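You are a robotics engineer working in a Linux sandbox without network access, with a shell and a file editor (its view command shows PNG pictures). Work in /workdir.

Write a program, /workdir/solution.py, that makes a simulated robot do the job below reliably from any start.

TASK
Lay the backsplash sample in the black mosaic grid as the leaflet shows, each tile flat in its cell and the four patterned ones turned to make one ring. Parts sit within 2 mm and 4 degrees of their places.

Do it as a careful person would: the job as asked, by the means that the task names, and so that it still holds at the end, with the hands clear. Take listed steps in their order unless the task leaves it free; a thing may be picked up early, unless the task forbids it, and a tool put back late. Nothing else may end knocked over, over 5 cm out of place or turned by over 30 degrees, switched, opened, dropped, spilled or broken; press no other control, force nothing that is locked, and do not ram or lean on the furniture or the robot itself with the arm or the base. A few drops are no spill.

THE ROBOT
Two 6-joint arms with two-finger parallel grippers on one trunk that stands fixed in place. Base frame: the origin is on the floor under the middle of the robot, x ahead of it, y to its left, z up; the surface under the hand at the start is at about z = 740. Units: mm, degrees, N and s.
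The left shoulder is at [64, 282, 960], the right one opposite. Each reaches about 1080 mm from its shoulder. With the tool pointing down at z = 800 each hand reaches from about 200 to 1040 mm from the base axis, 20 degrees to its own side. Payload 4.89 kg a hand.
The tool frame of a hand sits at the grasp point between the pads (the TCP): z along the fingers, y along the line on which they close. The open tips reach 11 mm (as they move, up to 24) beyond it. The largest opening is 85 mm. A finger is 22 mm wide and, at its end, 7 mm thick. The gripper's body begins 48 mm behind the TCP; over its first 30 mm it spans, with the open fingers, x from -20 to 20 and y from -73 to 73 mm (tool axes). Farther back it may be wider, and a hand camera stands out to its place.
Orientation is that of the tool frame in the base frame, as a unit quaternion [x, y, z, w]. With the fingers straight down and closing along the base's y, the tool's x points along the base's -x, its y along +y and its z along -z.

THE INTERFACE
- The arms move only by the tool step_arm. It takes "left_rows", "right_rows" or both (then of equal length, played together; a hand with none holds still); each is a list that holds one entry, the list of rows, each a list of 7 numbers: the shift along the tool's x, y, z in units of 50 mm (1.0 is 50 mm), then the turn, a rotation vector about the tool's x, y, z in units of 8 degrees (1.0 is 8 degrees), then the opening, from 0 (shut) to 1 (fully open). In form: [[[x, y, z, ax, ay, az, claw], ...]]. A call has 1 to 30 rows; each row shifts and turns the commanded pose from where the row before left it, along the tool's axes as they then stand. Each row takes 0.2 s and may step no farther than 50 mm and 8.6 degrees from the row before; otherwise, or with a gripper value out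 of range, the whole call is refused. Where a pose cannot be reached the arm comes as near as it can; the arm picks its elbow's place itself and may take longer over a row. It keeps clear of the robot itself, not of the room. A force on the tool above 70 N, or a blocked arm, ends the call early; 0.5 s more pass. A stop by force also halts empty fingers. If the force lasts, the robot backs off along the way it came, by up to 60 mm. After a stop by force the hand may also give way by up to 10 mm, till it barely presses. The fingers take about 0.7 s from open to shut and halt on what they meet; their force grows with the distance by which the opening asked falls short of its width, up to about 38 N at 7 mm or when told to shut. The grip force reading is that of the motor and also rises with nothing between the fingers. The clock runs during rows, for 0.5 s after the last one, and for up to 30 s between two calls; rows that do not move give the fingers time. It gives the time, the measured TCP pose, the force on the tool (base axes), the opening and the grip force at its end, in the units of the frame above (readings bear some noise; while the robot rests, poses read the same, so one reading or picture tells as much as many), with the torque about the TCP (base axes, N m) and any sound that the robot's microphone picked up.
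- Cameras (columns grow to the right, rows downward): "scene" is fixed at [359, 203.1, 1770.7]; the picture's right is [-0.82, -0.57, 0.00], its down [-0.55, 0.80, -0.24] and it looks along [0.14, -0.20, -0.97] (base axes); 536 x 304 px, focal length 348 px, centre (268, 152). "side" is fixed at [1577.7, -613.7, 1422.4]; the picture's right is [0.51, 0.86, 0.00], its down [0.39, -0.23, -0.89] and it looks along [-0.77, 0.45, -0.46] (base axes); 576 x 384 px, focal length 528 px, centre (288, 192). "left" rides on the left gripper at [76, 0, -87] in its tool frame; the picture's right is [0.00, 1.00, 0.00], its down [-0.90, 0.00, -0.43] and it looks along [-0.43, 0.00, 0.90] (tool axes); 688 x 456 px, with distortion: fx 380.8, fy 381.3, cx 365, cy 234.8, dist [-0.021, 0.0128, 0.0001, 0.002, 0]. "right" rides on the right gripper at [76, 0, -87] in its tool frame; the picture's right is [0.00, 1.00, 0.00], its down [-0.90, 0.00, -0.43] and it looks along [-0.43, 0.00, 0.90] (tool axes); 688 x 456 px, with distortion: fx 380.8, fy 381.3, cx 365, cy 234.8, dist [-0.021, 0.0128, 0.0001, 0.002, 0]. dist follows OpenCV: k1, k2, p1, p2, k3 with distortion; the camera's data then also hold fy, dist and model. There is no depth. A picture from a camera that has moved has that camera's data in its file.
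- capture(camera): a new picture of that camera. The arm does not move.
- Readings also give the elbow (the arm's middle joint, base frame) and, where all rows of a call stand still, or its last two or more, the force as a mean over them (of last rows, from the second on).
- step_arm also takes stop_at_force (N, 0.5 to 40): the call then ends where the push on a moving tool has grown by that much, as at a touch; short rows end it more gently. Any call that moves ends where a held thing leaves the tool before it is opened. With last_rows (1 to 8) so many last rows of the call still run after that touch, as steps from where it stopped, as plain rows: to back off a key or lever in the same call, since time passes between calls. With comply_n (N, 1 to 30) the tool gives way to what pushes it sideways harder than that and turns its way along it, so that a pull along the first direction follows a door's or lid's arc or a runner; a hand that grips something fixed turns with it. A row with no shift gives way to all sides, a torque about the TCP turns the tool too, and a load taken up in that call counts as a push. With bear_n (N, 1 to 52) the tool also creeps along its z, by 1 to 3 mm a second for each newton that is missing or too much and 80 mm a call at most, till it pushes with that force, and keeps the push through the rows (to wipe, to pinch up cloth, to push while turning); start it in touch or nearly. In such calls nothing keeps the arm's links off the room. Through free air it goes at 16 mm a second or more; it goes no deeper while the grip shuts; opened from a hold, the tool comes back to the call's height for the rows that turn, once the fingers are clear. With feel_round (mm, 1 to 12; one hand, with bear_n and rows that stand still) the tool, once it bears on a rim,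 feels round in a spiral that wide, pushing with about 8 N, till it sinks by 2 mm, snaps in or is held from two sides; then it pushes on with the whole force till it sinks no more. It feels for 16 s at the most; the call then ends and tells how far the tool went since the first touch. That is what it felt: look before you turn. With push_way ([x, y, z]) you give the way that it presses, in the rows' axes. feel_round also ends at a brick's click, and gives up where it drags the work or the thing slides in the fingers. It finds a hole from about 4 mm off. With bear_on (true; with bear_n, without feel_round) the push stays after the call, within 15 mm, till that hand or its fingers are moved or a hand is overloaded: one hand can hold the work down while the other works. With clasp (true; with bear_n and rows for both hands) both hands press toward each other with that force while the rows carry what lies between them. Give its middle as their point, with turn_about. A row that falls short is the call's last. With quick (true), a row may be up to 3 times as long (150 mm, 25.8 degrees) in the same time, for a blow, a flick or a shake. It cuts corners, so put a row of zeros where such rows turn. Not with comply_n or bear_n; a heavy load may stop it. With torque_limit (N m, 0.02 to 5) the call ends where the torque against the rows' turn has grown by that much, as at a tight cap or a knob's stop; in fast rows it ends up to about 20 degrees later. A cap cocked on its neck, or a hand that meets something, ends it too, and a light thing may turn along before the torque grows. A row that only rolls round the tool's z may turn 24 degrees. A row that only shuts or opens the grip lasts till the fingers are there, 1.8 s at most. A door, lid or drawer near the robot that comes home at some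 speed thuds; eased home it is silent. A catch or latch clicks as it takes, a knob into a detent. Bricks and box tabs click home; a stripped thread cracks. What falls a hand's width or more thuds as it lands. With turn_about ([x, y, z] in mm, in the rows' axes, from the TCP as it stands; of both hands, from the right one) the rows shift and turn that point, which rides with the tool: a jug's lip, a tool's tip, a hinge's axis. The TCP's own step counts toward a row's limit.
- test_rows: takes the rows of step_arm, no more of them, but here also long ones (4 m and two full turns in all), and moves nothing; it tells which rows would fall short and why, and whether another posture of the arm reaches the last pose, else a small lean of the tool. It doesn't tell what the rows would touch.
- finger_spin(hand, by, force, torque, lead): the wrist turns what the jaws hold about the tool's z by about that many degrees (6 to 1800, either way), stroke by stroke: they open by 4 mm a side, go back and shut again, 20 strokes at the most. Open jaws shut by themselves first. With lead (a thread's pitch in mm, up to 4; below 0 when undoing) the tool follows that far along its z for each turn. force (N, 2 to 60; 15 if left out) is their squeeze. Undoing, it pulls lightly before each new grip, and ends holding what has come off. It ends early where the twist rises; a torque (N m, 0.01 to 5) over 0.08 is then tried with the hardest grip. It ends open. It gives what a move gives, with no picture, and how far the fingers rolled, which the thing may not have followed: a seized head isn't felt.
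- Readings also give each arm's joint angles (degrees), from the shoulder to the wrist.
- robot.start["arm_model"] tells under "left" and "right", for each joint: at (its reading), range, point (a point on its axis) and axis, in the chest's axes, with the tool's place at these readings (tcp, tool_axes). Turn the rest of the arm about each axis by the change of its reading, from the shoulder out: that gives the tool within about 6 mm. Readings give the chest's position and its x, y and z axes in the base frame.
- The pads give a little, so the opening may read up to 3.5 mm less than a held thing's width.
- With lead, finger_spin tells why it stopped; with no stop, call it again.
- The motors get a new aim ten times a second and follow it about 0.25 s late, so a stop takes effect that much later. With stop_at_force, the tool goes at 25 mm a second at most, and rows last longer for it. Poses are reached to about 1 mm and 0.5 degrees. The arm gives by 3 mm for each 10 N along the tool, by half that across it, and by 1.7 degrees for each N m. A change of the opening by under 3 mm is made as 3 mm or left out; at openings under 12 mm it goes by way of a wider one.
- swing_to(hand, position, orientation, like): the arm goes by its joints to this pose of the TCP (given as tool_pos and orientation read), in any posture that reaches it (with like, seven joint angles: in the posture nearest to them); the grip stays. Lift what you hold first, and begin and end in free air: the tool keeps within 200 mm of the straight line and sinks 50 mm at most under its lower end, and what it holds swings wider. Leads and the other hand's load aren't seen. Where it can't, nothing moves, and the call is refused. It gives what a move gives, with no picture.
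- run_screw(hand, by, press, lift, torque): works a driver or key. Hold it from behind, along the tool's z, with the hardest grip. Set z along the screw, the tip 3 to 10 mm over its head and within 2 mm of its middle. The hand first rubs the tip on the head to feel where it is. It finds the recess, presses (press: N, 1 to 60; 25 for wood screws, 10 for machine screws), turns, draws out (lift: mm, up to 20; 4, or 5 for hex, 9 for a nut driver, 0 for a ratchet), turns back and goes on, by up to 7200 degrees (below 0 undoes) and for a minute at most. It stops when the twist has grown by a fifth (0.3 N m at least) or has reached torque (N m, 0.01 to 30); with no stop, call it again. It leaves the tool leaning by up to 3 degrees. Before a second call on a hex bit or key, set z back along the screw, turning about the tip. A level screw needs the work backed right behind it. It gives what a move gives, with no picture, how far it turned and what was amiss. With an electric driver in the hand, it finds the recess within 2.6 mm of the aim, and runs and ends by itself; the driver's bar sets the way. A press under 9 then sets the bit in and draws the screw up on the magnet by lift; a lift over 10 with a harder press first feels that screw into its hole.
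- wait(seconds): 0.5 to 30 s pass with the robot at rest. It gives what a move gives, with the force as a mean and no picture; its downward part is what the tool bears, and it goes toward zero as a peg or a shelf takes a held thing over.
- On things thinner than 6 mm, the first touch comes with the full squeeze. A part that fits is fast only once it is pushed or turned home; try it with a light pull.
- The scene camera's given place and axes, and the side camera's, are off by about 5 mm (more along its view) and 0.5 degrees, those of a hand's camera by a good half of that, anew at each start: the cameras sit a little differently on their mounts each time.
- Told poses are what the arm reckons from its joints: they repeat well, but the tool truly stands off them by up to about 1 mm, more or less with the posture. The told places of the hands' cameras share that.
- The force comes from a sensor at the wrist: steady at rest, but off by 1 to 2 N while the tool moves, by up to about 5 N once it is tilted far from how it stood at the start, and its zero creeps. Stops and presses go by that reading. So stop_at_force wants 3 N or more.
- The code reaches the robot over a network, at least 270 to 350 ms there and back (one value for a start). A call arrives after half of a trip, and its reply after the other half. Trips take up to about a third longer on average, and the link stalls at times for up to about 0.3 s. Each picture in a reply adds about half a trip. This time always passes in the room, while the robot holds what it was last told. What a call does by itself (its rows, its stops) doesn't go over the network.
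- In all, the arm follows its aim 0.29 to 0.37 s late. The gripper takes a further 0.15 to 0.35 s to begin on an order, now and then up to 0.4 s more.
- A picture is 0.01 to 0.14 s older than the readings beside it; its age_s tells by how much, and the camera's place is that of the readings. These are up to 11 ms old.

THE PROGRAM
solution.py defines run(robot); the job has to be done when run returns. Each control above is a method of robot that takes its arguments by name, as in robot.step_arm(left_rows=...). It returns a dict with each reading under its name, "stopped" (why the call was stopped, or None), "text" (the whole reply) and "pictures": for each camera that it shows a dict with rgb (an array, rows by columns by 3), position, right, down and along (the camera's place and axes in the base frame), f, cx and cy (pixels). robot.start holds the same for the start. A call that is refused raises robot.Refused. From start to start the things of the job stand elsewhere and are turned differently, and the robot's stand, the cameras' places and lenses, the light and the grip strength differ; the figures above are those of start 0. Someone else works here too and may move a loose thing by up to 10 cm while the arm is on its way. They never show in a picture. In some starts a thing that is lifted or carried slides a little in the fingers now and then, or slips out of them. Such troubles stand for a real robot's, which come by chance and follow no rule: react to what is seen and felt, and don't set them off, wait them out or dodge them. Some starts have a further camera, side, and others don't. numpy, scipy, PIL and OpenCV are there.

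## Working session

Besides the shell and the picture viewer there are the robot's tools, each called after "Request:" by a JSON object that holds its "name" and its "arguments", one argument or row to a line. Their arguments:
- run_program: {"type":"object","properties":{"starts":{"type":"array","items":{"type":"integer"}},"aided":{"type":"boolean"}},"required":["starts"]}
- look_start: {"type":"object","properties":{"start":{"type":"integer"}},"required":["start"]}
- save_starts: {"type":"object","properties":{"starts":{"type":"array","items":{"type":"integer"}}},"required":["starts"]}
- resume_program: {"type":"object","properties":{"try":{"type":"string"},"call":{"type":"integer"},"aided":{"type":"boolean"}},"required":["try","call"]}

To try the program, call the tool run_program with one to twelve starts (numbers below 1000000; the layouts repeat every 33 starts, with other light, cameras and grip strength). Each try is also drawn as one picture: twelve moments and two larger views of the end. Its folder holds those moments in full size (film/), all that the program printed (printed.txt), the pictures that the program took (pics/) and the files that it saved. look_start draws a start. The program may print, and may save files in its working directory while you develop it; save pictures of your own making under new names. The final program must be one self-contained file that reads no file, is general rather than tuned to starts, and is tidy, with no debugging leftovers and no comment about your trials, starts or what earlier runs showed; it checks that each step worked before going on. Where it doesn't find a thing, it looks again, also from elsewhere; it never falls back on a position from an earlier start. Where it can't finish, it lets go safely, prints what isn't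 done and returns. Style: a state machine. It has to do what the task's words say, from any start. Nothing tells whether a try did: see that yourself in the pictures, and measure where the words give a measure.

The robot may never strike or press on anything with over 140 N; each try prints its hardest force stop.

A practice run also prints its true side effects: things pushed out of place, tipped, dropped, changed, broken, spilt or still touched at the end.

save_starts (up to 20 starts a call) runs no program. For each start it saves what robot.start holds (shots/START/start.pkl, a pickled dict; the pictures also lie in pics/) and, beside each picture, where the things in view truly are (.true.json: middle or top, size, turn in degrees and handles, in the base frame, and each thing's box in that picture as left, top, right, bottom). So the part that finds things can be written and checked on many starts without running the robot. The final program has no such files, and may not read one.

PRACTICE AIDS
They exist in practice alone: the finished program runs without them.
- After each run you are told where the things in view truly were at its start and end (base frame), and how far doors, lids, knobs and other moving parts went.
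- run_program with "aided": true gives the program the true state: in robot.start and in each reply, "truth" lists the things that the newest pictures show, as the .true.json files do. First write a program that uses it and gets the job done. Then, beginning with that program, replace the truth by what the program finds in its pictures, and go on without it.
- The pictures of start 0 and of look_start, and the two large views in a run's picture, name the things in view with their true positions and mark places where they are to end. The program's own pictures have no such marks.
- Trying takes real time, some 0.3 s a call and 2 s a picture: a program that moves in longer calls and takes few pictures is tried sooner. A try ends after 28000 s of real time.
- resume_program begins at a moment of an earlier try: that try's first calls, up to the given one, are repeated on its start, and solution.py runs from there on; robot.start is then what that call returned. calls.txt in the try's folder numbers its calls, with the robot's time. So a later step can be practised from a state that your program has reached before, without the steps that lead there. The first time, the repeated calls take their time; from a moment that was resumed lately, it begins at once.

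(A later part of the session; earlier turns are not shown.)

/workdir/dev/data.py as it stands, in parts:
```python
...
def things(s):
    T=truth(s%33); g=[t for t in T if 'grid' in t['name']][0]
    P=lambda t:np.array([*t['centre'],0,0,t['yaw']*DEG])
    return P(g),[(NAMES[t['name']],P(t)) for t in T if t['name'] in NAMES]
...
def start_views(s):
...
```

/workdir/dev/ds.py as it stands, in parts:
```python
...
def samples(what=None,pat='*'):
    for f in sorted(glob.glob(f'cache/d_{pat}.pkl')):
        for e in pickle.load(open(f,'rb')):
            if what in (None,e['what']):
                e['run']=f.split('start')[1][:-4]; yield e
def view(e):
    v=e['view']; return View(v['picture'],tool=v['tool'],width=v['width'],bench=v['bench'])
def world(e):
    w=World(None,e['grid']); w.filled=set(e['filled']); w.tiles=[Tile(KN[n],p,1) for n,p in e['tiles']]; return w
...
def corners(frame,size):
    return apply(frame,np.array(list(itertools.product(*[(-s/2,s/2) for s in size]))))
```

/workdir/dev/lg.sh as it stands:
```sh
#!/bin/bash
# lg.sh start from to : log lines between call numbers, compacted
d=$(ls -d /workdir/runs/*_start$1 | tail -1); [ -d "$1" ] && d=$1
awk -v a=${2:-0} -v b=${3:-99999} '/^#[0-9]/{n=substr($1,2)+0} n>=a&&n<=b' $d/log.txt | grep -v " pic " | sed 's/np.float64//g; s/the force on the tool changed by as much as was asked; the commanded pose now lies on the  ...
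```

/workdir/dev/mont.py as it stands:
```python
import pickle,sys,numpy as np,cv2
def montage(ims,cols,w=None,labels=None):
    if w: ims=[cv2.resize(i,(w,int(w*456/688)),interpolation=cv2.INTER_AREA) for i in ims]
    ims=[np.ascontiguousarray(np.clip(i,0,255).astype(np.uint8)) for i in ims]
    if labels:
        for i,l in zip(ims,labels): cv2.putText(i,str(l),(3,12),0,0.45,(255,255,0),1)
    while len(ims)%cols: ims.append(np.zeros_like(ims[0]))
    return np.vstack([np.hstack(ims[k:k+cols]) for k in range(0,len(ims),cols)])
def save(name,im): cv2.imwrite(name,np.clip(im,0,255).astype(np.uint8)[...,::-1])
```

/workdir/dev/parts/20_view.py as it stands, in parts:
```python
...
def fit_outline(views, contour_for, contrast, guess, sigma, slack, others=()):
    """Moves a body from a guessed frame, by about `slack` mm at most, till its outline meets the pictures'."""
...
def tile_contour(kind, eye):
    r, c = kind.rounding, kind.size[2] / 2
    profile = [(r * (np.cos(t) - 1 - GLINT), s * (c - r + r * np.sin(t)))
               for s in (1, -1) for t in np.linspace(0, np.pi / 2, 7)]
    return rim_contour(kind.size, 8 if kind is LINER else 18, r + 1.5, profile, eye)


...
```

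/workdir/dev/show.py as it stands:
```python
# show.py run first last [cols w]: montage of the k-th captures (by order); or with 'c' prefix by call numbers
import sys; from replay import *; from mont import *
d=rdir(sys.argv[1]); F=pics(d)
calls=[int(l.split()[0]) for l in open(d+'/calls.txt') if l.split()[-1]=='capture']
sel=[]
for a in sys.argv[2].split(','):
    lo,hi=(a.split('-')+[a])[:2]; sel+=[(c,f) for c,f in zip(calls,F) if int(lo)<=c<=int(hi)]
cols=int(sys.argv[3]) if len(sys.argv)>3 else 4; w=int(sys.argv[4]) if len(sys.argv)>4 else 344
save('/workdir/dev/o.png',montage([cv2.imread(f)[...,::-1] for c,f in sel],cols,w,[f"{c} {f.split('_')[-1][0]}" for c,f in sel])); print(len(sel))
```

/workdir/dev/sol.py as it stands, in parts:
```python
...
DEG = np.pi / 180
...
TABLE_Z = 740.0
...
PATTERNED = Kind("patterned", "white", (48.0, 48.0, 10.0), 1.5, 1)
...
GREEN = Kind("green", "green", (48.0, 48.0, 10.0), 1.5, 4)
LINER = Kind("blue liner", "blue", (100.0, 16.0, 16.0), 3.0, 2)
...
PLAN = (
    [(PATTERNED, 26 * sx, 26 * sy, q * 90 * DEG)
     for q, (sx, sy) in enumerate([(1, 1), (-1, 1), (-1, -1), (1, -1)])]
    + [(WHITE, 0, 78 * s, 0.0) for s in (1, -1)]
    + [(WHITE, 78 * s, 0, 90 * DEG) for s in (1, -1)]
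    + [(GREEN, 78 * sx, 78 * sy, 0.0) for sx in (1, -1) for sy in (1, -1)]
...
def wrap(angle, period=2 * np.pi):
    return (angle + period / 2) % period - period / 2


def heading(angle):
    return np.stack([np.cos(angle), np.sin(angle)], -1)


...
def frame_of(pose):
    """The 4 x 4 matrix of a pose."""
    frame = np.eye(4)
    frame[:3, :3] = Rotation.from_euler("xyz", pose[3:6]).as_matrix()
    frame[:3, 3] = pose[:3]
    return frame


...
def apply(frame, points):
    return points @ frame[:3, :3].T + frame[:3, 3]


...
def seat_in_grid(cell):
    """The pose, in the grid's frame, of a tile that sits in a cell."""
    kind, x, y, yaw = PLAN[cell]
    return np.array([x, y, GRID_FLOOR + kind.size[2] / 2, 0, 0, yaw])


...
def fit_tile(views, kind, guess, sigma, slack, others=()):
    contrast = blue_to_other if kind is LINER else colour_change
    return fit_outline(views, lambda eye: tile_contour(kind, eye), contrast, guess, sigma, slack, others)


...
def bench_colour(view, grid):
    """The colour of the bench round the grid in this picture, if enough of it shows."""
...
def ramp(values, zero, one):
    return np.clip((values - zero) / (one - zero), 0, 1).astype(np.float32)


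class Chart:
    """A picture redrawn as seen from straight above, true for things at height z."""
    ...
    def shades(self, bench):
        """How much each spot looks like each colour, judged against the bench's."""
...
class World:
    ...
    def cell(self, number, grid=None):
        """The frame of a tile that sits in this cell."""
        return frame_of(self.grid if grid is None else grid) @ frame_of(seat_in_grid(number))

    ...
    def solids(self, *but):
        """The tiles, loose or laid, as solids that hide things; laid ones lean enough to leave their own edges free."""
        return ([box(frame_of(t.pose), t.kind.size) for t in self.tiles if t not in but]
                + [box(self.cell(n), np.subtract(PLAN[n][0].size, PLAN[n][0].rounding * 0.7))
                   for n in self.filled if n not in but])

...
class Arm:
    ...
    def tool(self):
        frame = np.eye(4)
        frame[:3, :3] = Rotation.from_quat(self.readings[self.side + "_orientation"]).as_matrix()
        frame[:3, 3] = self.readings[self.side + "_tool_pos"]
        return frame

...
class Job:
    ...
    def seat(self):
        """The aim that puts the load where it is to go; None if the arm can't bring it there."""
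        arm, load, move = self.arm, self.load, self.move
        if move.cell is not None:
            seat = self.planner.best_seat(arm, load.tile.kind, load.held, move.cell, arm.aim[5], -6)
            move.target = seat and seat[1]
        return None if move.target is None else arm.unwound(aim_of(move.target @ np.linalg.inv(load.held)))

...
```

View /workdir/dev/o.png

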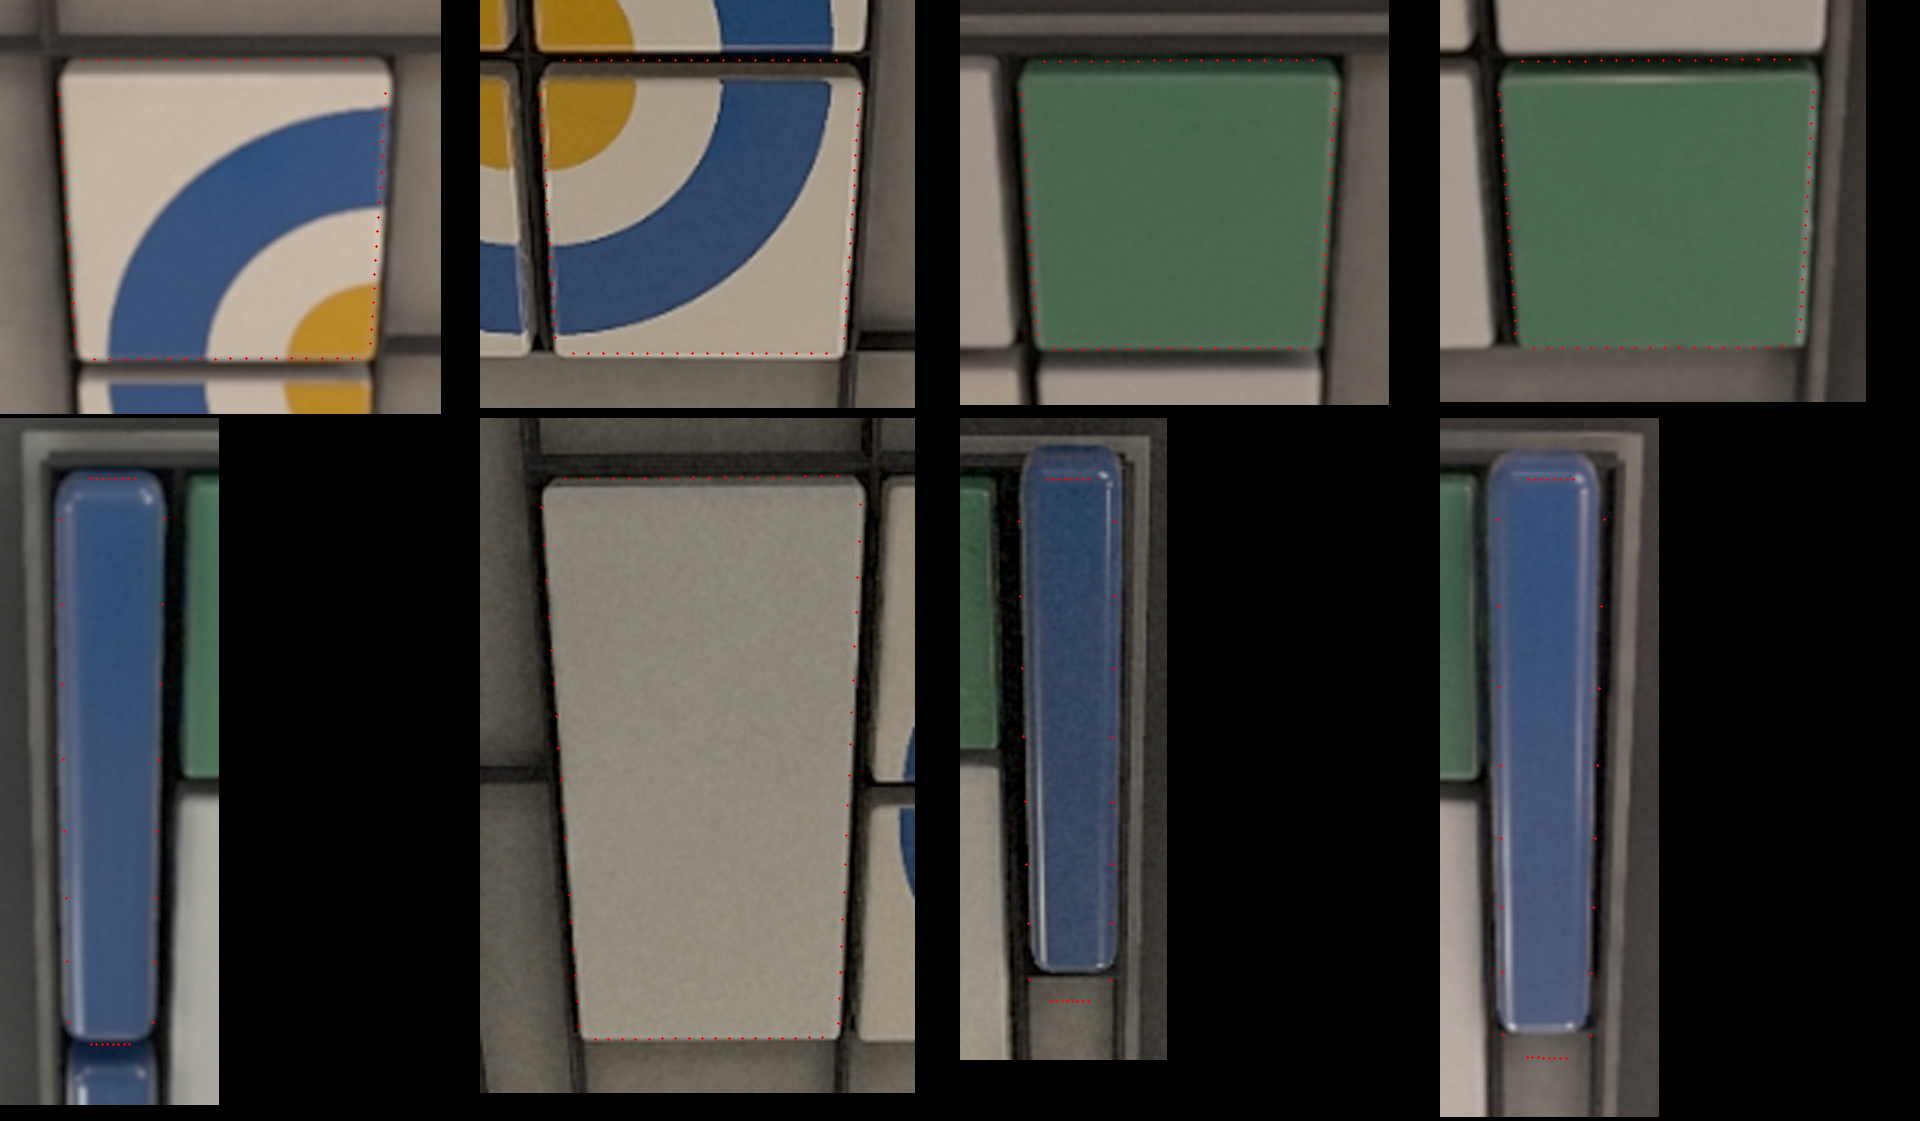

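```bash
cd /workdir/dev; cat > t6.py <<'E'
from ds import *
import collections
R=collections.defaultdict(list); rng=np.random.default_rng(1); Q=collections.defaultdict(list)
def chk(v,w,c,d):
    kind=PLAN[c][0]
    f=fit_tile([v],kind,w.cell(c)@frame_of([*d,0,0,0,0]),[2,2,0.3,0.3*DEG,0.3*DEG,2*DEG],1.5,w.solids(c))
    off=np.abs(apply(frame_of(f.shift),corners(np.eye(4),kind.size))-corners(np.eye(4),kind.size))[:,:2].max()
    sh=(f.frame[:3,3]-w.cell(c)[:3,3])@v.tool[:3,:3]
    return [*sh[:2],f.shift[5]/DEG,off,f.share]
for e in samples('laid'):
    v=view(e); w=world(e); c=e['cell']; kind=PLAN[c][0]
    R[kind.name].append(chk(v,w,c,(0,0))); off,share=R[kind.name][-1][3:]
    if off>1.4 or share<0.8: print(e['run'],e['call'],c,np.round(R[kind.name][-1],2))
    for d in ((1,0),(-1,0),(0,1),(0,-1)): Q[kind.name].append(chk(v,w,c,np.array(d)*rng.uniform(3,6))[3:])
for k,r in R.items():
    r=np.array(r); q=np.array(Q[k]); print(k,len(r),'mean',np.round(r.mean(0),2),'sd',np.round(r.std(0),2),'shifted: shares w/ off<1.8',np.round(np.sort(q[q[:,0]<1.8,1])[-8:],2))
E
python3 t6.py
```

```text
2 311 13 [ 0.61  0.2  -0.06  0.62  0.66]
2 328 12 [ 1.96 -0.39  0.01  2.    0.94]
2 348 14 [-0.01  0.77 -0.5   1.21  0.25]
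21 313 14 [1.63 0.72 0.11 1.68 0.78]
21 365 15 [ 1.5  -0.78 -0.14  1.53  0.94]
21 530 13 [0.01 1.27 0.43 1.65 0.31]
28 149 2 [ 0.2  -0.44 -0.34  0.59  0.74]
28 319 12 [0.08 0.56 0.33 0.85 0.69]
28 341 15 [-0.16 -0.52  0.38  0.85  0.41]
28 358 13 [ 0.   -0.08  0.99  0.95  0.22]
28 473 14 [0.34 0.01 0.34 0.39 0.56]
3 340 12 [ 0.86  0.63 -0.04  0.89  0.78]
3 378 14 [ 0.91 -0.32  0.05  0.93  0.78]
30 269 11 [ 0.17 -0.01  0.28  0.29  0.75]
30 306 14 [ 0.64  1.28 -0.19  1.44  0.5 ]
30 323 12 [0. 0. 0. 0. 0.]
30 345 13 [0.21 0.36 0.08 0.43 0.44]
30 382 15 [0.08 0.33 0.32 0.61 0.59]
4 336 15 [ 0.6  -0.21 -0.59  0.72  0.72]
4 353 14 [-0.    1.11  0.03  1.13  0.31]
4 391 13 [ 1.48 -0.64  0.34  1.53  0.59]
6 207 4 [-0.6  -0.15 -0.06  0.63  0.75]
6 263 10 [-1.22  0.03 -0.15  1.28  0.75]
6 380 14 [ 0.01 -0.7  -0.41  1.06  0.22]
6 397 15 [ 0.49 -0.83 -0.85  1.58  0.72]
6 417 12 [ 1.56  0.74 -0.14  1.61  0.66]
6 434 13 [-0.39 -0.26 -0.08  0.43  0.75]
8 267 8 [-0.03 -0.08 -0.66  0.36  0.79]
8 317 12 [-0.05  0.75 -0.11  0.85  0.62]
8 343 15 [-0.27 -0.14  0.01  0.28  0.41]
8 363 14 [ 0.84 -0.44 -0.85  1.19  0.59]
patterned 32 mean [0.01 0.01 0.01 0.42 0.94] sd [0.32 0.28 0.26 0.16 0.06] shifted: shares w/ off<1.8 [0.75 0.75 0.75 0.76 0.76 0.78 0.78 0.81]
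long white 32 mean [-0.03  0.03  0.07  0.47  0.98] sd [0.35 0.26 0.17 0.17 0.05] shifted: shares w/ off<1.8 [0.74 0.75 0.75 0.75 0.75 0.75 0.75 0.76]
green 32 mean [0.09 0.08 0.06 0.51 0.94] sd [0.38 0.31 0.34 0.24 0.08] shifted: shares w/ off<1.8 [0.97 0.97 0.97 0.99 0.99 0.99 0.99 1.  ]
blue liner 32 mean [ 0.41  0.16 -0.02  0.99  0.62] sd [0.66 0.62 0.38 0.45 0.25] shifted: shares w/ off<1.8 [0.56 0.59 0.59 0.59 0.62 0.78 0.78 0.94]
```

```bash
cd /workdir/dev; cat > t6.py <<'E'
from ds import *
import collections,sys
def fading(kind):
    tint={GREEN:[-.5,1,-.5],LINER:[-.5,-.5,1]}.get(kind)
    def contrast(inner,outer):
        level=(inner+outer).mean((1,2),keepdims=True)[...,0]/2+10
        if tint: return (inner-outer)@tint/level/0.07
        light=(inner-outer).mean(-1)/level; colour=(np.ptp(inner,axis=-1)-np.ptp(outer,axis=-1))/level
        return light/0.12+(colour/0.12 if kind is PATTERNED else 0)
    return contrast
R=collections.defaultdict(list); rng=np.random.default_rng(1); Q=collections.defaultdict(list)
def chk(v,w,c,d):
    kind=PLAN[c][0]
    f=fit_outline([v],lambda eye:tile_contour(kind,eye),fading(kind),w.cell(c)@frame_of([*d,0,0,0,0]),[2,2,0.5,0.3*DEG,0.3*DEG,2*DEG],2.0,w.solids(c))
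    off=np.abs(apply(frame_of(f.shift),corners(np.eye(4),kind.size))-corners(np.eye(4),kind.size))[:,:2].max()
    sh=(f.frame[:3,3]-w.cell(c)[:3,3])@v.tool[:3,:3]
    return [*sh[:2],f.shift[5]/DEG,off,f.share]
for e in samples('laid'):
    v=view(e); w=world(e); c=e['cell']; kind=PLAN[c][0]
    R[kind.name].append(chk(v,w,c,(0,0))); off,share=R[kind.name][-1][3:]
    if off>1.4 or share<0.8: print(e['run'],e['call'],c,np.round(R[kind.name][-1],2))
    for d in ((1,0),(-1,0),(0,1),(0,-1)): Q[kind.name].append(chk(v,w,c,np.array(d)*rng.uniform(3,6))[3:])
for k,r in R.items():
    r=np.array(r); q=np.array(Q[k]); print(k,len(r),'mean',np.round(r.mean(0),2),'sd',np.round(r.std(0),2),'shifted: shares w/ off<1.8',np.round(np.sort(q[q[:,0]<1.8,1])[-8:],2))
E
python3 t6.py
```

```text
2 401 15 [-0.7   0.26  0.15  0.73  0.69]
21 313 14 [-0.87  0.83 -0.22  1.03  0.75]
21 331 12 [0.53 0.29 0.26 0.57 0.75]
21 365 15 [ 0.31 -0.82 -0.1   0.91  0.66]
21 530 13 [ 1.43  1.06 -0.05  1.46  1.  ]
3 378 14 [-0.09 -0.18 -0.02  0.19  0.75]
3 395 15 [ 0.45  0.43 -0.17  0.58  0.66]
4 353 14 [-0.24  0.91 -0.03  0.94  0.59]
4 372 12 [ 0.14  0.06 -0.16  0.2   0.66]
6 151 7 [-0.95  0.03  0.1   0.99  0.75]
6 207 4 [-0.61 -0.15 -0.06  0.65  0.75]
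6 380 14 [-1.11 -0.93  0.27  1.16  0.5 ]
6 397 15 [-0.36 -1.33 -0.15  1.46  1.  ]
6 417 12 [-0.78  1.04 -0.25  1.25  0.72]
6 434 13 [ 0.02  0.   -0.06  0.06  0.75]
patterned 32 mean [0.14 0.02 0.04 0.47 1.  ] sd [0.32 0.29 0.3  0.17 0.02] shifted: shares w/ off<1.8 [0.7  0.72 0.75 0.75 0.75 0.75 0.75 0.75]
long white 32 mean [-0.11  0.03  0.07  0.5   0.97] sd [0.4  0.26 0.15 0.2  0.07] shifted: shares w/ off<1.8 [0.72 0.72 0.72 0.72 0.72 0.72 0.75 0.75]
green 32 mean [0.28 0.06 0.05 0.52 0.97] sd [0.29 0.33 0.31 0.23 0.04] shifted: shares w/ off<1.8 [0.65 0.67 0.69 0.69 0.71 0.75 0.75 0.75]
blue liner 32 mean [ 0.22  0.03 -0.07  0.82  0.87] sd [0.68 0.6  0.22 0.37 0.15] shifted: shares w/ off<1.8 [0.75 0.81 0.84 0.88 0.91 0.91 0.91 1.  ]
```

```bash
cd /workdir/dev; cat > t6.py <<'E'
from ds import *
import collections,sys,time
def fading(kind):
    tint={GREEN:[-.5,1,-.5],LINER:[-.5,-.5,1]}.get(kind)
    def contrast(inner,outer):
        level=(inner+outer).mean((1,2))[:,None]/2+10
        if tint: return (inner-outer)@tint/level/0.06*ramp(outer@tint/(outer.mean(-1)+10),float(sys.argv[1]),float(sys.argv[2]))
        light=(inner-outer).mean(-1)/level; colour=(np.ptp(inner,axis=-1)-np.ptp(outer,axis=-1))/level
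        return light/0.12+(colour/0.12 if kind is PATTERNED else 0)
    return contrast
R=collections.defaultdict(list); rng=np.random.default_rng(1); Q=collections.defaultdict(list)
def chk(v,w,c,d):
    kind=PLAN[c][0]; seat=w.cell(c)@frame_of([*d,0,0,0,0]); best=None
    for x,y in sorted(itertools.product((0,3.5,-3.5,7,-7),repeat=2),key=lambda p:np.hypot(*p)):
        f=fit_outline([v],lambda eye:tile_contour(kind,eye),fading(kind),seat@frame_of([x,y,0,0,0,0]),[2,2,0.5,0.3*DEG,0.3*DEG,2*DEG],2.0,w.solids(c))
        if best is None or f.share>best.share+0.05: best=f
        if best.share>0.9: break
    f=best; C=corners(np.eye(4),kind.size)
    off=np.abs(apply(np.linalg.inv(seat)@f.frame,C)-C)[:,:2].max()
    sh=(f.frame[:3,3]-w.cell(c)[:3,3])@v.tool[:3,:3]
    return [*sh[:2],f.shift[5]/DEG,off,f.share]
for e in samples('laid'):
    v=view(e); w=world(e); c=e['cell']; kind=PLAN[c][0]
    R[kind.name].append(chk(v,w,c,(0,0))); off,share=R[kind.name][-1][3:]
    if off>1.4 or share<0.8: print(e['run'],e['call'],c,np.round(R[kind.name][-1],2))
    if len(sys.argv)>3:
      for d in ((1,0),(-1,0),(0,1),(0,-1)): Q[kind.name].append(chk(v,w,c,np.array(d)*rng.uniform(3,6)))
for k,r in R.items():
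    r=np.array(r); q=np.array(Q[k] or [[0]*5]); print(k,len(r),'mean',np.round(r.mean(0),2),'sd',np.round(r.std(0),2),'shifted: off<1.8',np.round(np.sort(q[q[:,3]<1.8,4])[-8:],2),'lost',(np.hypot(q[:,0],q[:,1])>2.2).sum())
E
python3 t6.py 0.45 0.2 > a.txt & python3 t6.py 0.3 0.1 1; wait; cat a.txt
```

```text
2 237 10 [ 0.79  0.53 -0.18  0.88  0.71]
2 290 8 [ 0.6  -0.09 -0.    0.61  0.78]
2 328 12 [ 1.61 -0.16 -0.26  1.65  1.  ]
2 348 14 [1.4  0.87 0.19 1.44 0.72]
21 237 10 [ 0.32  0.29 -0.73  0.63  0.79]
21 255 8 [0.78 0.36 0.19 0.87 0.78]
21 294 11 [0.63 0.23 0.86 1.02 0.79]
21 365 15 [ 1.42 -0.85 -0.24  1.46  0.75]
21 530 13 [1.48 1.05 0.03 1.5  0.94]
28 248 8 [ 0.11  0.22 -0.03  0.23  0.71]
28 265 9 [ 0.77 -0.76  0.28  0.89  0.69]
28 284 11 [-0.29 -0.45 -0.2   0.53  0.79]
28 301 10 [ 0.7  -0.07  0.    0.72  0.65]
28 358 13 [ 1.25 -0.66  0.26  1.28  0.72]
28 473 14 [-0.05  0.42  0.28  0.66  0.75]
3 303 8 [0.65 0.25 0.51 0.87 0.75]
3 395 15 [-0.99  0.36 -0.33  1.04  0.69]
30 233 10 [ 0.69 -0.31  0.24  0.8   0.6 ]
30 250 9 [ 0.6   0.35 -0.16  0.69  0.74]
30 306 14 [ 1.49 -0.58  0.55  1.58  0.88]
30 323 12 [ 1.75 -0.45  0.44  1.81  0.69]
30 345 13 [ 1.53 -0.05 -0.08  1.56  0.97]
4 336 15 [ 1.36 -0.59 -0.53  1.44  0.84]
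4 353 14 [ 6.07  0.99 -0.12  6.13  0.75]
4 372 12 [ 0.18  0.39 -0.53  0.86  0.66]
4 391 13 [ 0.92 -0.84  0.15  0.97  0.75]
6 207 4 [ 1.42 -0.15 -0.09  1.47  0.99]
6 380 14 [ 4.44 -0.84  0.42  4.5   0.72]
6 397 15 [ 0.16 -1.15 -0.32  1.43  0.97]
6 417 12 [ 1.36  1.16 -0.28  1.42  0.97]
8 232 9 [ 0.76 -0.22  0.24  0.86  0.53]
8 249 11 [ 0.06 -0.18  0.18  0.25  0.62]
8 267 8 [ 0.42  0.4  -0.48  0.63  0.79]
8 300 10 [ 0.34 -0.3  -0.22  0.43  0.76]
8 363 14 [ 0.43 -0.4  -0.12  0.51  0.78]
patterned 32 mean [0.14 0.02 0.04 0.47 1.  ] sd [0.32 0.29 0.3  0.17 0.02] shifted: off<1.8 [] lost 0
long white 32 mean [0.02 0.03 0.07 0.53 0.99] sd [0.49 0.26 0.16 0.28 0.04] shifted: off<1.8 [] lost 0
green 32 mean [ 0.55 -0.04  0.02  0.73  0.81] sd [0.32 0.45 0.29 0.28 0.11] shifted: off<1.8 [] lost 0
blue liner 32 mean [ 0.96  0.05 -0.04  1.33  0.87] sd [1.35 0.62 0.3  1.12 0.11] shifted: off<1.8 [0.62 0.69 0.72] lost 10
2 328 12 [ 1.48 -0.2  -0.2   1.51  1.  ]
21 365 15 [ 0.37 -0.83 -0.14  0.95  0.69]
21 530 13 [ 1.43  1.06 -0.05  1.46  1.  ]
3 395 15 [ 0.6   0.43 -0.14  0.62  0.69]
30 306 14 [ 1.36 -0.56  0.44  1.42  1.  ]
30 323 12 [ 1.59 -0.36  0.    1.62  0.88]
4 353 14 [ 6.    0.91 -0.15  6.05  0.75]
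4 372 12 [ 0.14  0.06 -0.16  0.2   0.66]
6 207 4 [ 1.42 -0.15 -0.09  1.47  0.99]
6 380 14 [ 4.43 -0.89  0.27  4.48  0.75]
6 397 15 [ 0.01 -1.26 -0.32  1.53  1.  ]
patterned 32 mean [0.14 0.02 0.04 0.47 1.  ] sd [0.32 0.29 0.3  0.17 0.02] shifted: off<1.8 [0] lost 0
long white 32 mean [0.02 0.03 0.07 0.53 0.99] sd [0.49 0.26 0.16 0.28 0.04] shifted: off<1.8 [0] lost 0
green 32 mean [ 0.39 -0.01  0.04  0.63  0.94] sd [0.3  0.39 0.32 0.25 0.05] shifted: off<1.8 [0] lost 0
blue liner 32 mean [ 0.85  0.03 -0.06  1.22  0.91] sd [1.33 0.6  0.23 1.12 0.1 ] shifted: off<1.8 [0] lost 0
```

```bash
cd /workdir/dev
cat common.py data.py | head -60; cat t_plan.py; ls cache
```

```text
import pickle, json, glob, numpy as np, cv2
def load(s): return pickle.load(open(f'/workdir/shots/{s}/start.pkl','rb'))
def truth(s):
    seen={}
    for f in glob.glob(f'/workdir/shots/{s}/pics/*.true.json'):
        for t in json.load(open(f))['things']:
            seen[(t['name'],tuple(t['centre']))]=t
    return list(seen.values())
import glob,pickle,re,numpy as np
import sol
from sol import *
from common import *
NAMES={'patterned tile':PATTERNED,'long white tile':WHITE,'green tile':GREEN,'blue liner tile':LINER}
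def things(s):
    T=truth(s%33); g=[t for t in T if 'grid' in t['name']][0]
    P=lambda t:np.array([*t['centre'],0,0,t['yaw']*DEG])
    return P(g),[(NAMES[t['name']],P(t)) for t in T if t['name'] in NAMES]
def survey(f): return [(l[0],l[1],View(l[2],tool=l[3],width=l[4])) for l in pickle.load(open(f,'rb'))]
def surveys():
    for f in sorted(glob.glob('../runs/009_*/log.pkl')+glob.glob('../runs/013_*/log.pkl')+glob.glob('../runs/014_*/log.pkl')):
        yield int(re.search(r'start(\d+)',f)[1]),survey(f)
def start_views(s):
    d=load(s); out=[]
    for n,p in d['pictures'].items():
        tool=None
        if n in('left','right'):
            tool=np.eye(4); tool[:3,:3]=Rotation.from_quat(d[n+'_orientation']).as_matrix(); tool[:3,3]=d[n+'_tool_pos']
        out.append(('start',n,View(p,tool=tool)))
    return out
from data import *
import time,sys
class R: pass
def simulate(s,w,verbose=False):
    r=R(); r.start=load(s%33); rd=dict(r.start); arms=[Arm(r,x,rd) for x in ('left','right')]; P=Planner(w,arms)
    def setaim(a,aim):
        F=tool_frame(aim); rd[a.side+'_tool_pos']=F[:3,3]; rd[a.side+'_orientation']=Rotation.from_matrix(F[:3,:3]).as_quat()
    def park(a): return np.array([330,520*np.sign(a.base[1]),1240,0,0,0.])
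    for a in arms: setaim(a,park(a)); a.parked=True
    out=[];t0=time.time(); tmax=0
    def go(a,aim,width,load=None):
        for b in arms:
            if b is not a and not b.parked: go(b,park(b),AJAR); b.parked=True
        way=next(P.route(a,aim,width,load),None); a.parked=False
        if way is None: out.append('NOROUTE')
        elif load and max(x[2] for x in way)>aim[2]+30: out.append(f'high{max(x[2] for x in way):.0f}')
        setaim(a,aim)
    for it in range(60):
        if not w.empty(): break
        kind=PLAN[w.empty()[0]][0]; t=time.time(); m=P.next_move(kind); tmax=max(tmax,time.time()-t)
        if m is None: out.append(f'STUCK {kind.name} {[t.pose[:2].round().tolist() for t in w.loose(kind)]} cells {[len(P.servers(c)) for c in w.empty()]}'); break
        if isinstance(m,Drag):
            go(m.arm,moved(m.aim,z=35),0); setaim(m.arm,moved(m.aim,*m.shift,35))
            if m.tile: m.tile.pose=shifted(m.tile.pose,m.shift); out.append(f'drag({m.tile.kind.name[0]},{m.key[0][0]}{m.key[1:]},{np.linalg.norm(m.shift):.0f})')
            else: w.grid=shifted(w.grid,m.shift); out.append(f'GRID{m.shift.round()}')
        else:
            g=m.grasp; go(g.arm,moved(g.aim,z=HOVER),AJAR); load_=(g.tile.kind,g.held); setaim(g.arm,moved(g.aim,z=47))
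            aim=aim_of(m.target@np.linalg.inv(g.held)); go(g.arm,at_height(aim,g.aim[2]+47),48,load_)
            if m.cell is None: out.append(f'move({g.tile.kind.name[0]},{g.arm.side[0]})'); g.tile.pose=pose_of(m.target)
            else: w.tiles.remove(g.tile); w.filled.add(m.cell); out.append(g.arm.side[0]+(f'{g.key[2]}' if g.key[2] else ''))
    print(s,len(w.filled),f'{time.time()-t0:.0f}s max {tmax:.1f}',' '.join(out))
if __name__=='__main__':
  for f in sorted(glob.glob('cache/w*.pkl')):
    s=int(re.search(r'w(\d+)',f)[1])
    if len(sys.argv)>1 and str(s) not in sys.argv: continue
    w=pickle.load(open(f,'rb')); g,T=things(s)
    for t in w.tiles: t.kind=[k for k in KINDS if k==t.kind][0]
    extra=[t for t in w.tiles if not any(k is t.kind and np.linalg.norm(t.pose[:2]-q[:2])<20 for k,q in T)]
    w.tiles=[Tile(k,q,1) for k,q in T]+extra[:16-len(T)]
    simulate(s,w)
d_015_start2.pkl
d_015_start21.pkl
d_015_start28.pkl
d_015_start3.pkl
d_015_start30.pkl
d_015_start4.pkl
d_015_start6.pkl
d_015_start8.pkl
st33.pkl
st35.pkl
st40.pkl
st41.pkl
st44.pkl
st46.pkl
st49.pkl
st50.pkl
st53.pkl
st54.pkl
st60.pkl
st61.pkl
w33.pkl
w35.pkl
w40.pkl
w41.pkl
w44.pkl
w46.pkl
w49.pkl
w50.pkl
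w53.pkl
w54.pkl
w60.pkl
w61.pkl
```

```bash
cd /workdir/dev; cat > t8.py <<'E'
from data import *
for s in range(33):
    g,T=things(s)
    if abs(wrap(g[5]-90*DEG,np.pi))>25*DEG: continue
    v=[v for _,n,v in start_views(s) if n=='scene'][0]; b=bench_colour(v,g)
    ch=Chart(v,TABLE_Z,(400,-500),(1100,500),4.0); m=ch.shades(b)['bench']>0.5
    pts=[]
    for j in range(m.shape[1]):
        col=ndimage.binary_opening(m[:,j],np.ones(3))
        if col.any() and abs(ch.xy[0,j,1]-g[1])<250: pts.append(ch.xy[col.argmax(),j])
    pts=np.array(pts); u=-(pts-g[:2])@heading(g[5]-90*DEG*np.sign(wrap(g[5],np.pi)))*1
    need=[]
    for cells in ((4,5,6,7),(8,9,10,11),(12,13,14,15)):
        for d in range(0,200,5):
            F=frame_of(g-[d,0,0,0,0,0])
            if all(min(np.linalg.norm(apply(F,seat_in_grid(c)[:3])[:2]-[60,y]) for y in (420,-420))<905 for c in cells): break
        need.append(d)
    print(s,np.round(g[:2]),round(g[5]/DEG),'edge dist',np.round(np.percentile(np.abs(u),[50,75,90])),'room',round(np.percentile(np.abs(u),75)-138),'need',need)
E
python3 t8.py
```

```text
1 [827. -29.] -86 edge dist [229. 241. 246.] room 103 need [35, 15, 65]
3 [791. -27.] 94 edge dist [147. 159. 164.] room 21 need [0, 0, 25]
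4 [825. -27.] -95 edge dist [215. 227. 234.] room 89 need [25, 30, 75]
6 [861. -41.] -89 edge dist [234. 236. 237.] room 98 need [60, 60, 110]
9 [879. -37.] -91 edge dist [236. 240. 242.] room 102 need [80, 80, 130]
10 [840. -14.] -89 edge dist [236. 238. 239.] room 100 need [50, 25, 75]
12 [810. -28.] -90 edge dist [226. 226. 254.] room 88 need [15, 5, 55]
14 [812. -15.] -92 edge dist [214. 218. 219.] room 80 need [20, 5, 50]
15 [869. -22.] -89 edge dist [222. 224. 231.] room 86 need [75, 60, 105]
18 [828. -42.] -90 edge dist [232. 236. 236.] room 98 need [25, 30, 80]
22 [793. -23.] -90 edge dist [193. 193. 193.] room 55 need [0, 0, 35]
23 [810. -28.] -90 edge dist [222. 222. 222.] room 84 need [15, 5, 55]
25 [827. -20.] -88 edge dist [228. 232. 234.] room 94 need [35, 15, 60]
26 [810. -28.] -90 edge dist [206. 206. 206.] room 68 need [15, 5, 55]
29 [820. -29.] -87 edge dist [226. 236. 238.] room 98 need [25, 10, 55]
31 [860. -28.] -90 edge dist [200. 200. 204.] room 62 need [65, 55, 105]
32 [890. -43.] -90 edge dist [242. 242. 242.] room 104 need [90, 90, 140]
```

```bash
cd /workdir/dev; ./lg.sh 6 263 345 150 | grep -v "^   grid\|settled" | head -70; python3 show.py 6 266-272,320-335 3 459
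```

```text
#263 t=488 DRAG_TILE ('green' [893.7 -444.8 745.0 61.2]) right [900.4 -432.5 773.7 0.0 -0.0 43.3] shift [-15.0 26.0]
   notice 1 known [0 0 1 4] errs [('b' (222.2))]
#266 t=493 SEARCH 
   notice 1 known [0 0 0 4] errs [('b' (222.2))]
#269 t=496 SEARCH 
   notice 2 known [0 0 0 4] errs [('b' (222.2))]
#272 t=504 SEARCH 
   notice 1 known [0 0 0 4] errs [('b' (222.2))]
#275 t=508 SEARCH 
   notice 1 known [0 0 0 4] errs []
#278 t=513 SEARCH 
   notice 1 known [0 0 0 4] errs [('b' (222.2))]
#281 t=518 SEARCH 
   notice 1 known [0 0 0 4] errs []
#284 t=523 SEARCH 
   notice 0 known [0 0 0 4] errs []
#287 t=527 SEARCH 
   notice 1 known [0 0 0 4] errs []
#290 t=532 SEARCH 
   notice 1 known [0 0 0 4] errs []
#293 t=536 SEARCH 
   notice 1 known [0 0 0 4] errs [('b' (2.5))]
#296 t=541 SURVEY 
#318 t=592 CALIBRATE 
#318 t=592 TAKE_STOCK 
   notice 1 known [0 0 0 1] errs [('b' (1.8))]
   notice 2 known [0 0 1 2] errs []
   notice 4 known [0 1 1 4] errs [('b' (220.4)) ('l' (279.2))]
   notice 4 known [0 1 1 4] errs [('b' (221.6)) ('b' (1.5)) ('g' (1.5)) ('b' (3.2))]
#318 t=592 DRAG_TILE ('green' [894.0 -444.8 745.0 60.9]) right [900.8 -432.6 773.7 0.0 -0.0 43.3] shift [28.2 10.3]
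   notice 1 known [0 1 1 4] errs [('b' (222.1))]
#321 t=616 SEARCH 
   notice 1 known [0 1 0 4] errs [('b' (222.1))]
#324 t=619 SEARCH 
   notice 2 known [0 1 0 4] errs [('b' (222.1))]
#327 t=627 SEARCH 
   notice 2 known [0 1 1 4] errs [('b' (222.1))]
#330 t=631 DRAG_TILE ('green' [894.3 -445.8 745.0 61.2]) right [901.1 -433.6 773.7 0.0 -0.0 43.2] shift [28.2 10.3]
   #335 stop: stopped in row 6 (right hand): TOUCH [] [900.5 -433.4 773.8] F [-0.1 -1.0 1.1] w 0.0
   feel 7.1 at [900.5 -433.4 773.8 0.2 -0.2 43.4] F [-0.1 -1.0 1.1]
   notice 1 known [0 1 1 4] errs [('b' (222.4))]
#341 t=651 SEARCH 
   notice 3 known [0 1 1 4] errs [('b' (222.4))]
#344 t=656 PICK green [921.1 -436.3 745.0 60.8] ('right' 2 -7) open 60.0 cost 22 -> cell 11
   notice 1 known [0 1 1 4] errs []
   regrasp [924.5 -430.1 764.2 -119.3] open 60.0 cost 22 err [1.0 0.8 0.0] -0.3
   feel -0.3 at [924.2 -430.3 763.9 -0.1 -0.1 -119.6] F [0.3 -0.9 0.5]
7
```

View /workdir/dev/o.png

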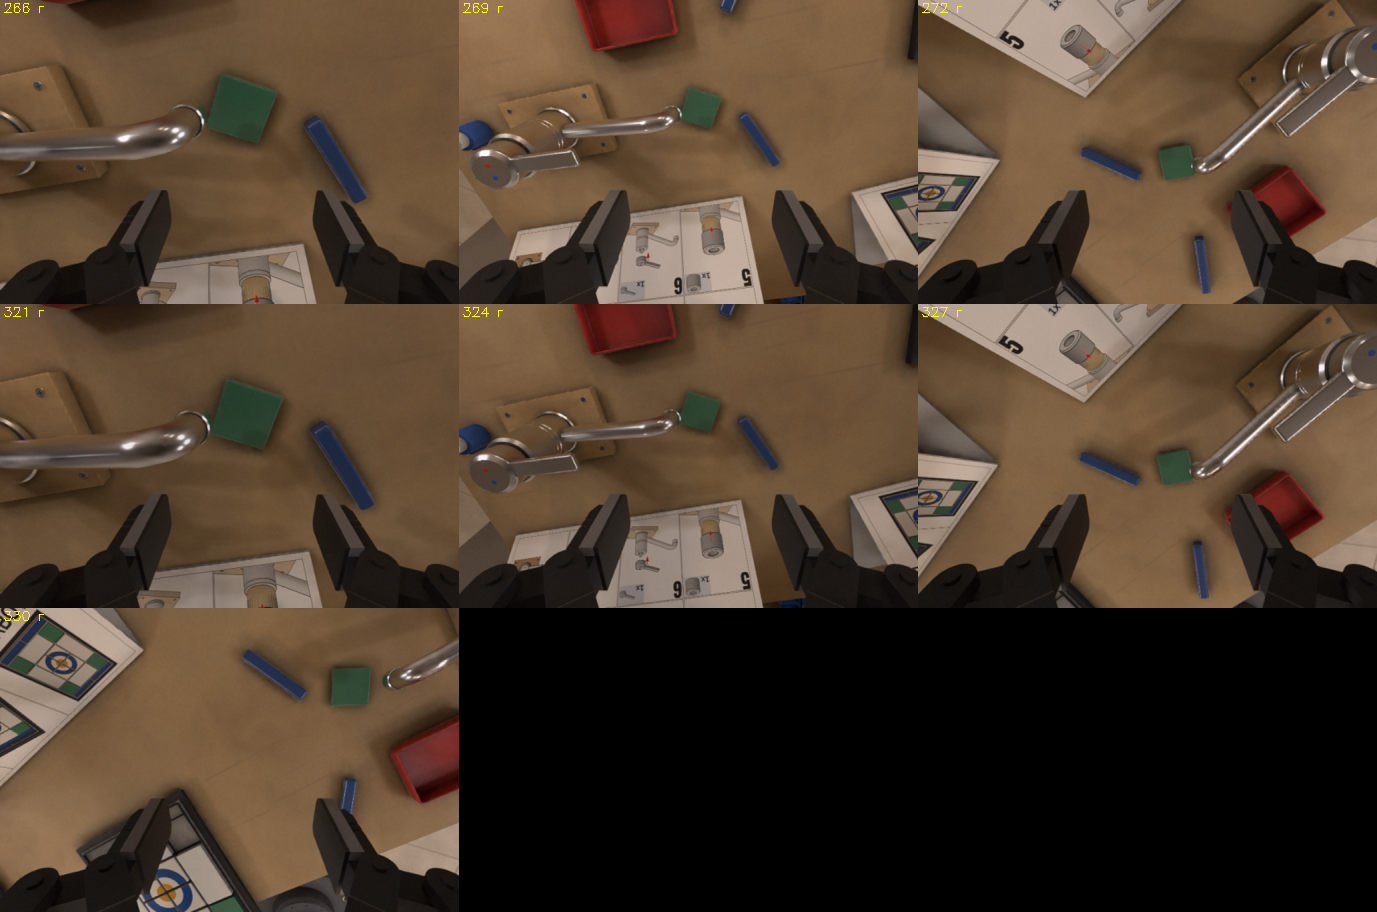

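```bash
cd /workdir/dev; ./lg.sh 3 140 290 150 | grep -E "^#|notice|regrasp" | grep -v "CARRY\|LAY\|CHECK" | head -40; echo; ./lg.sh 21 365 480 170 | grep -E "^#|notice|regrasp|TROUBLE"; python3 show.py 21 365-479 4 344
```

```text
#140 t=294 PICK long white [900.2 -208.4 745.0 -0.9] ('right' 0 0) open 60.0 cost 0 -> cell 7
   notice 1 known [0 5 4 4] errs []
   regrasp [900.6 -207.7 764.2 -0.7] open 60.0 cost 0 err [-0.4 0.3 0.0] 0.3
#157 t=319 PICK long white [885.1 232.4 745.0 1.4] ('left' 0 0) open 60.0 cost 0 -> cell 6
   notice 1 known [0 4 4 4] errs []
   regrasp [885.3 232.8 764.2 1.5] open 60.0 cost 0 err [0.3 -0.2 0.0] -0.5
#176 t=352 PICK long white [894.2 152.3 745.0 168.4] ('left' 2 0) open 60.0 cost 0 -> cell 4
   notice 1 known [0 3 4 4] errs []
   regrasp [894.2 152.6 764.2 -11.6] open 60.0 cost 0 err [0.2 -0.4 0.0] -0.6
#193 t=378 DRAG_TILE ('long white' [988.9 -302.7 745.0 13.3]) right [993.3 -302.1 775.7 14.9 1.9 7.2] shift [-46.0 38.6]
   notice 2 known [0 2 4 4] errs []
#196 t=386 DRAG_TILE ('long white' [989.6 -303.0 745.0 12.9]) right [994.0 -302.5 775.7 14.9 1.9 7.2] shift [-46.0 38.6]
   notice 1 known [0 2 4 4] errs [('b' (142.5))]
#209 t=418 SURVEY 
#231 t=471 CALIBRATE 
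#231 t=471 TAKE_STOCK 
   notice 3 known [0 0 2 1] errs [('g' (1.6))]
   notice 6 known [0 0 4 3] errs [('g' (1.6)) ('g' (2.0)) ('b' (1.7)) ('g' (2.6)) ('b' (143.6))]
   notice 9 known [0 2 4 4] errs [('b' (143.8)) ('b' (2.0)) ('b' (1.6)) ('g' (2.5)) ('l' (278.6))]
   notice 7 known [0 2 4 4] errs [('b' (2.2)) ('b' (1.5)) ('b' (142.7))]
#231 t=471 PICK long white [947.7 -266.0 745.0 23.2] ('right' 0 -22) open 60.0 cost 11 -> cell 5
   notice 1 known [0 2 4 4] errs []
   regrasp [927.3 -274.7 764.2 23.4] open 60.0 cost 11 err [0.5 0.1 0.0] 0.4
#249 t=520 PICK green [757.4 -323.7 745.0 62.4] ('right' 0 0) open 60.0 cost 0 -> cell 10
   notice 2 known [0 1 4 4] errs []
   regrasp [757.0 -324.9 764.2 62.5] open 60.0 cost 0 err [-0.0 0.1 0.0] -0.5
#266 t=548 PICK green [760.5 -398.5 745.0 -2.5] ('right' 3 -7) open 60.0 cost 5 -> cell 11
   notice 1 known [0 1 3 4] errs []
   regrasp [759.7 -391.4 764.2 -92.4] open 60.0 cost 5 err [-0.6 0.6 0.0] 0.6
#285 t=583 PICK green [717.1 153.3 745.0 1.7] ('right' 2 0) open 60.0 cost 0 -> cell 8
   notice 1 known [0 1 2 4] errs []
   regrasp [717.3 152.2 764.2 181.3] open 60.0 cost 0 err [0.3 0.2 0.0] 0.3

#365 t=699 DRAG_TILE ('blue liner' [997.0 -126.3 748.0 75.4]) right [996.6 -126.5 782.1 24.8 7.8 17.4] shift [-90.0 0.0]
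   notice 0 known [0 0 0 0] errs []
#376 t=725 SEARCH 
   notice 1 known [0 0 0 1] errs []
#379 t=729 DRAG_TILE ('blue liner' [983.3 -124.7 748.0 90.6]) right [982.8 -124.9 782.1 24.8 7.9 17.7] shift [-80.0 0.0]
   notice 0 known [0 0 0 0] errs []
#390 t=755 SEARCH 
   notice 1 known [0 0 0 1] errs []
#393 t=759 DRAG_TILE ('blue liner' [983.3 -124.6 748.0 90.5]) right [982.8 -124.8 782.1 24.8 7.9 17.7] shift [-80.0 0.0]
   notice 1 known [0 0 0 1] errs []
#404 t=786 DRAG_TILE ('blue liner' [983.7 -124.0 748.0 90.2]) right [980.2 -122.2 782.7 32.4 10.4 62.8] shift [-80.0 0.0]
   notice 0 known [0 0 0 0] errs []
#415 t=812 SEARCH 
   notice 1 known [0 0 0 1] errs []
#418 t=815 DRAG_TILE ('blue liner' [983.2 -124.6 748.0 90.6]) right [982.8 -124.8 782.1 24.8 7.9 17.7] shift [-80.0 0.0]
   notice 1 known [0 0 0 1] errs [('b' (3.2))]
#429 t=841 DRAG_TILE ('blue liner' [985.0 -127.5 748.0 90.0]) right [981.5 -125.6 782.7 32.4 10.3 62.6] shift [-80.0 0.0]
   notice 1 known [0 0 0 1] errs []
#432 t=846 DRAG_TILE ('blue liner' [983.9 -124.9 748.0 90.5]) right [980.4 -123.0 782.7 32.4 10.3 62.7] shift [-80.0 0.0]
   notice 1 known [0 0 0 1] errs []
#443 t=872 DRAG_TILE ('blue liner' [940.0 -122.5 748.0 75.0]) right [944.2 -121.1 781.7 14.2 4.8 18.7] shift [-39.4 6.9]
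   notice 1 known [0 0 0 1] errs []
#446 t=876 DRAG_TILE ('blue liner' [940.5 -121.7 748.0 74.7]) right [944.7 -120.3 781.7 14.2 4.8 18.7] shift [-39.4 6.9]
   notice 1 known [0 0 0 1] errs []
#457 t=899 DRAG_TILE ('blue liner' [928.8 -121.5 748.0 86.3]) right [933.0 -120.1 781.7 14.2 4.9 19.0] shift [-28.2 10.3]
   notice 1 known [0 0 0 1] errs []
#468 t=922 DRAG_TILE ('blue liner' [928.8 -119.9 748.0 86.2]) right [928.3 -120.1 782.1 24.6 8.5 19.1] shift [-28.2 10.3]
   notice 1 known [0 0 0 1] errs []
#479 t=946 PICK blue liner [913.2 -109.0 748.0 96.4] ('right' 0 0) open 28.0 cost 29 -> cell 13
   notice 1 known [0 0 0 1] errs []
   regrasp [912.8 -107.8 772.8 96.1] open 28.0 cost 29 err [-0.2 1.2 0.0] -0.9
15
```

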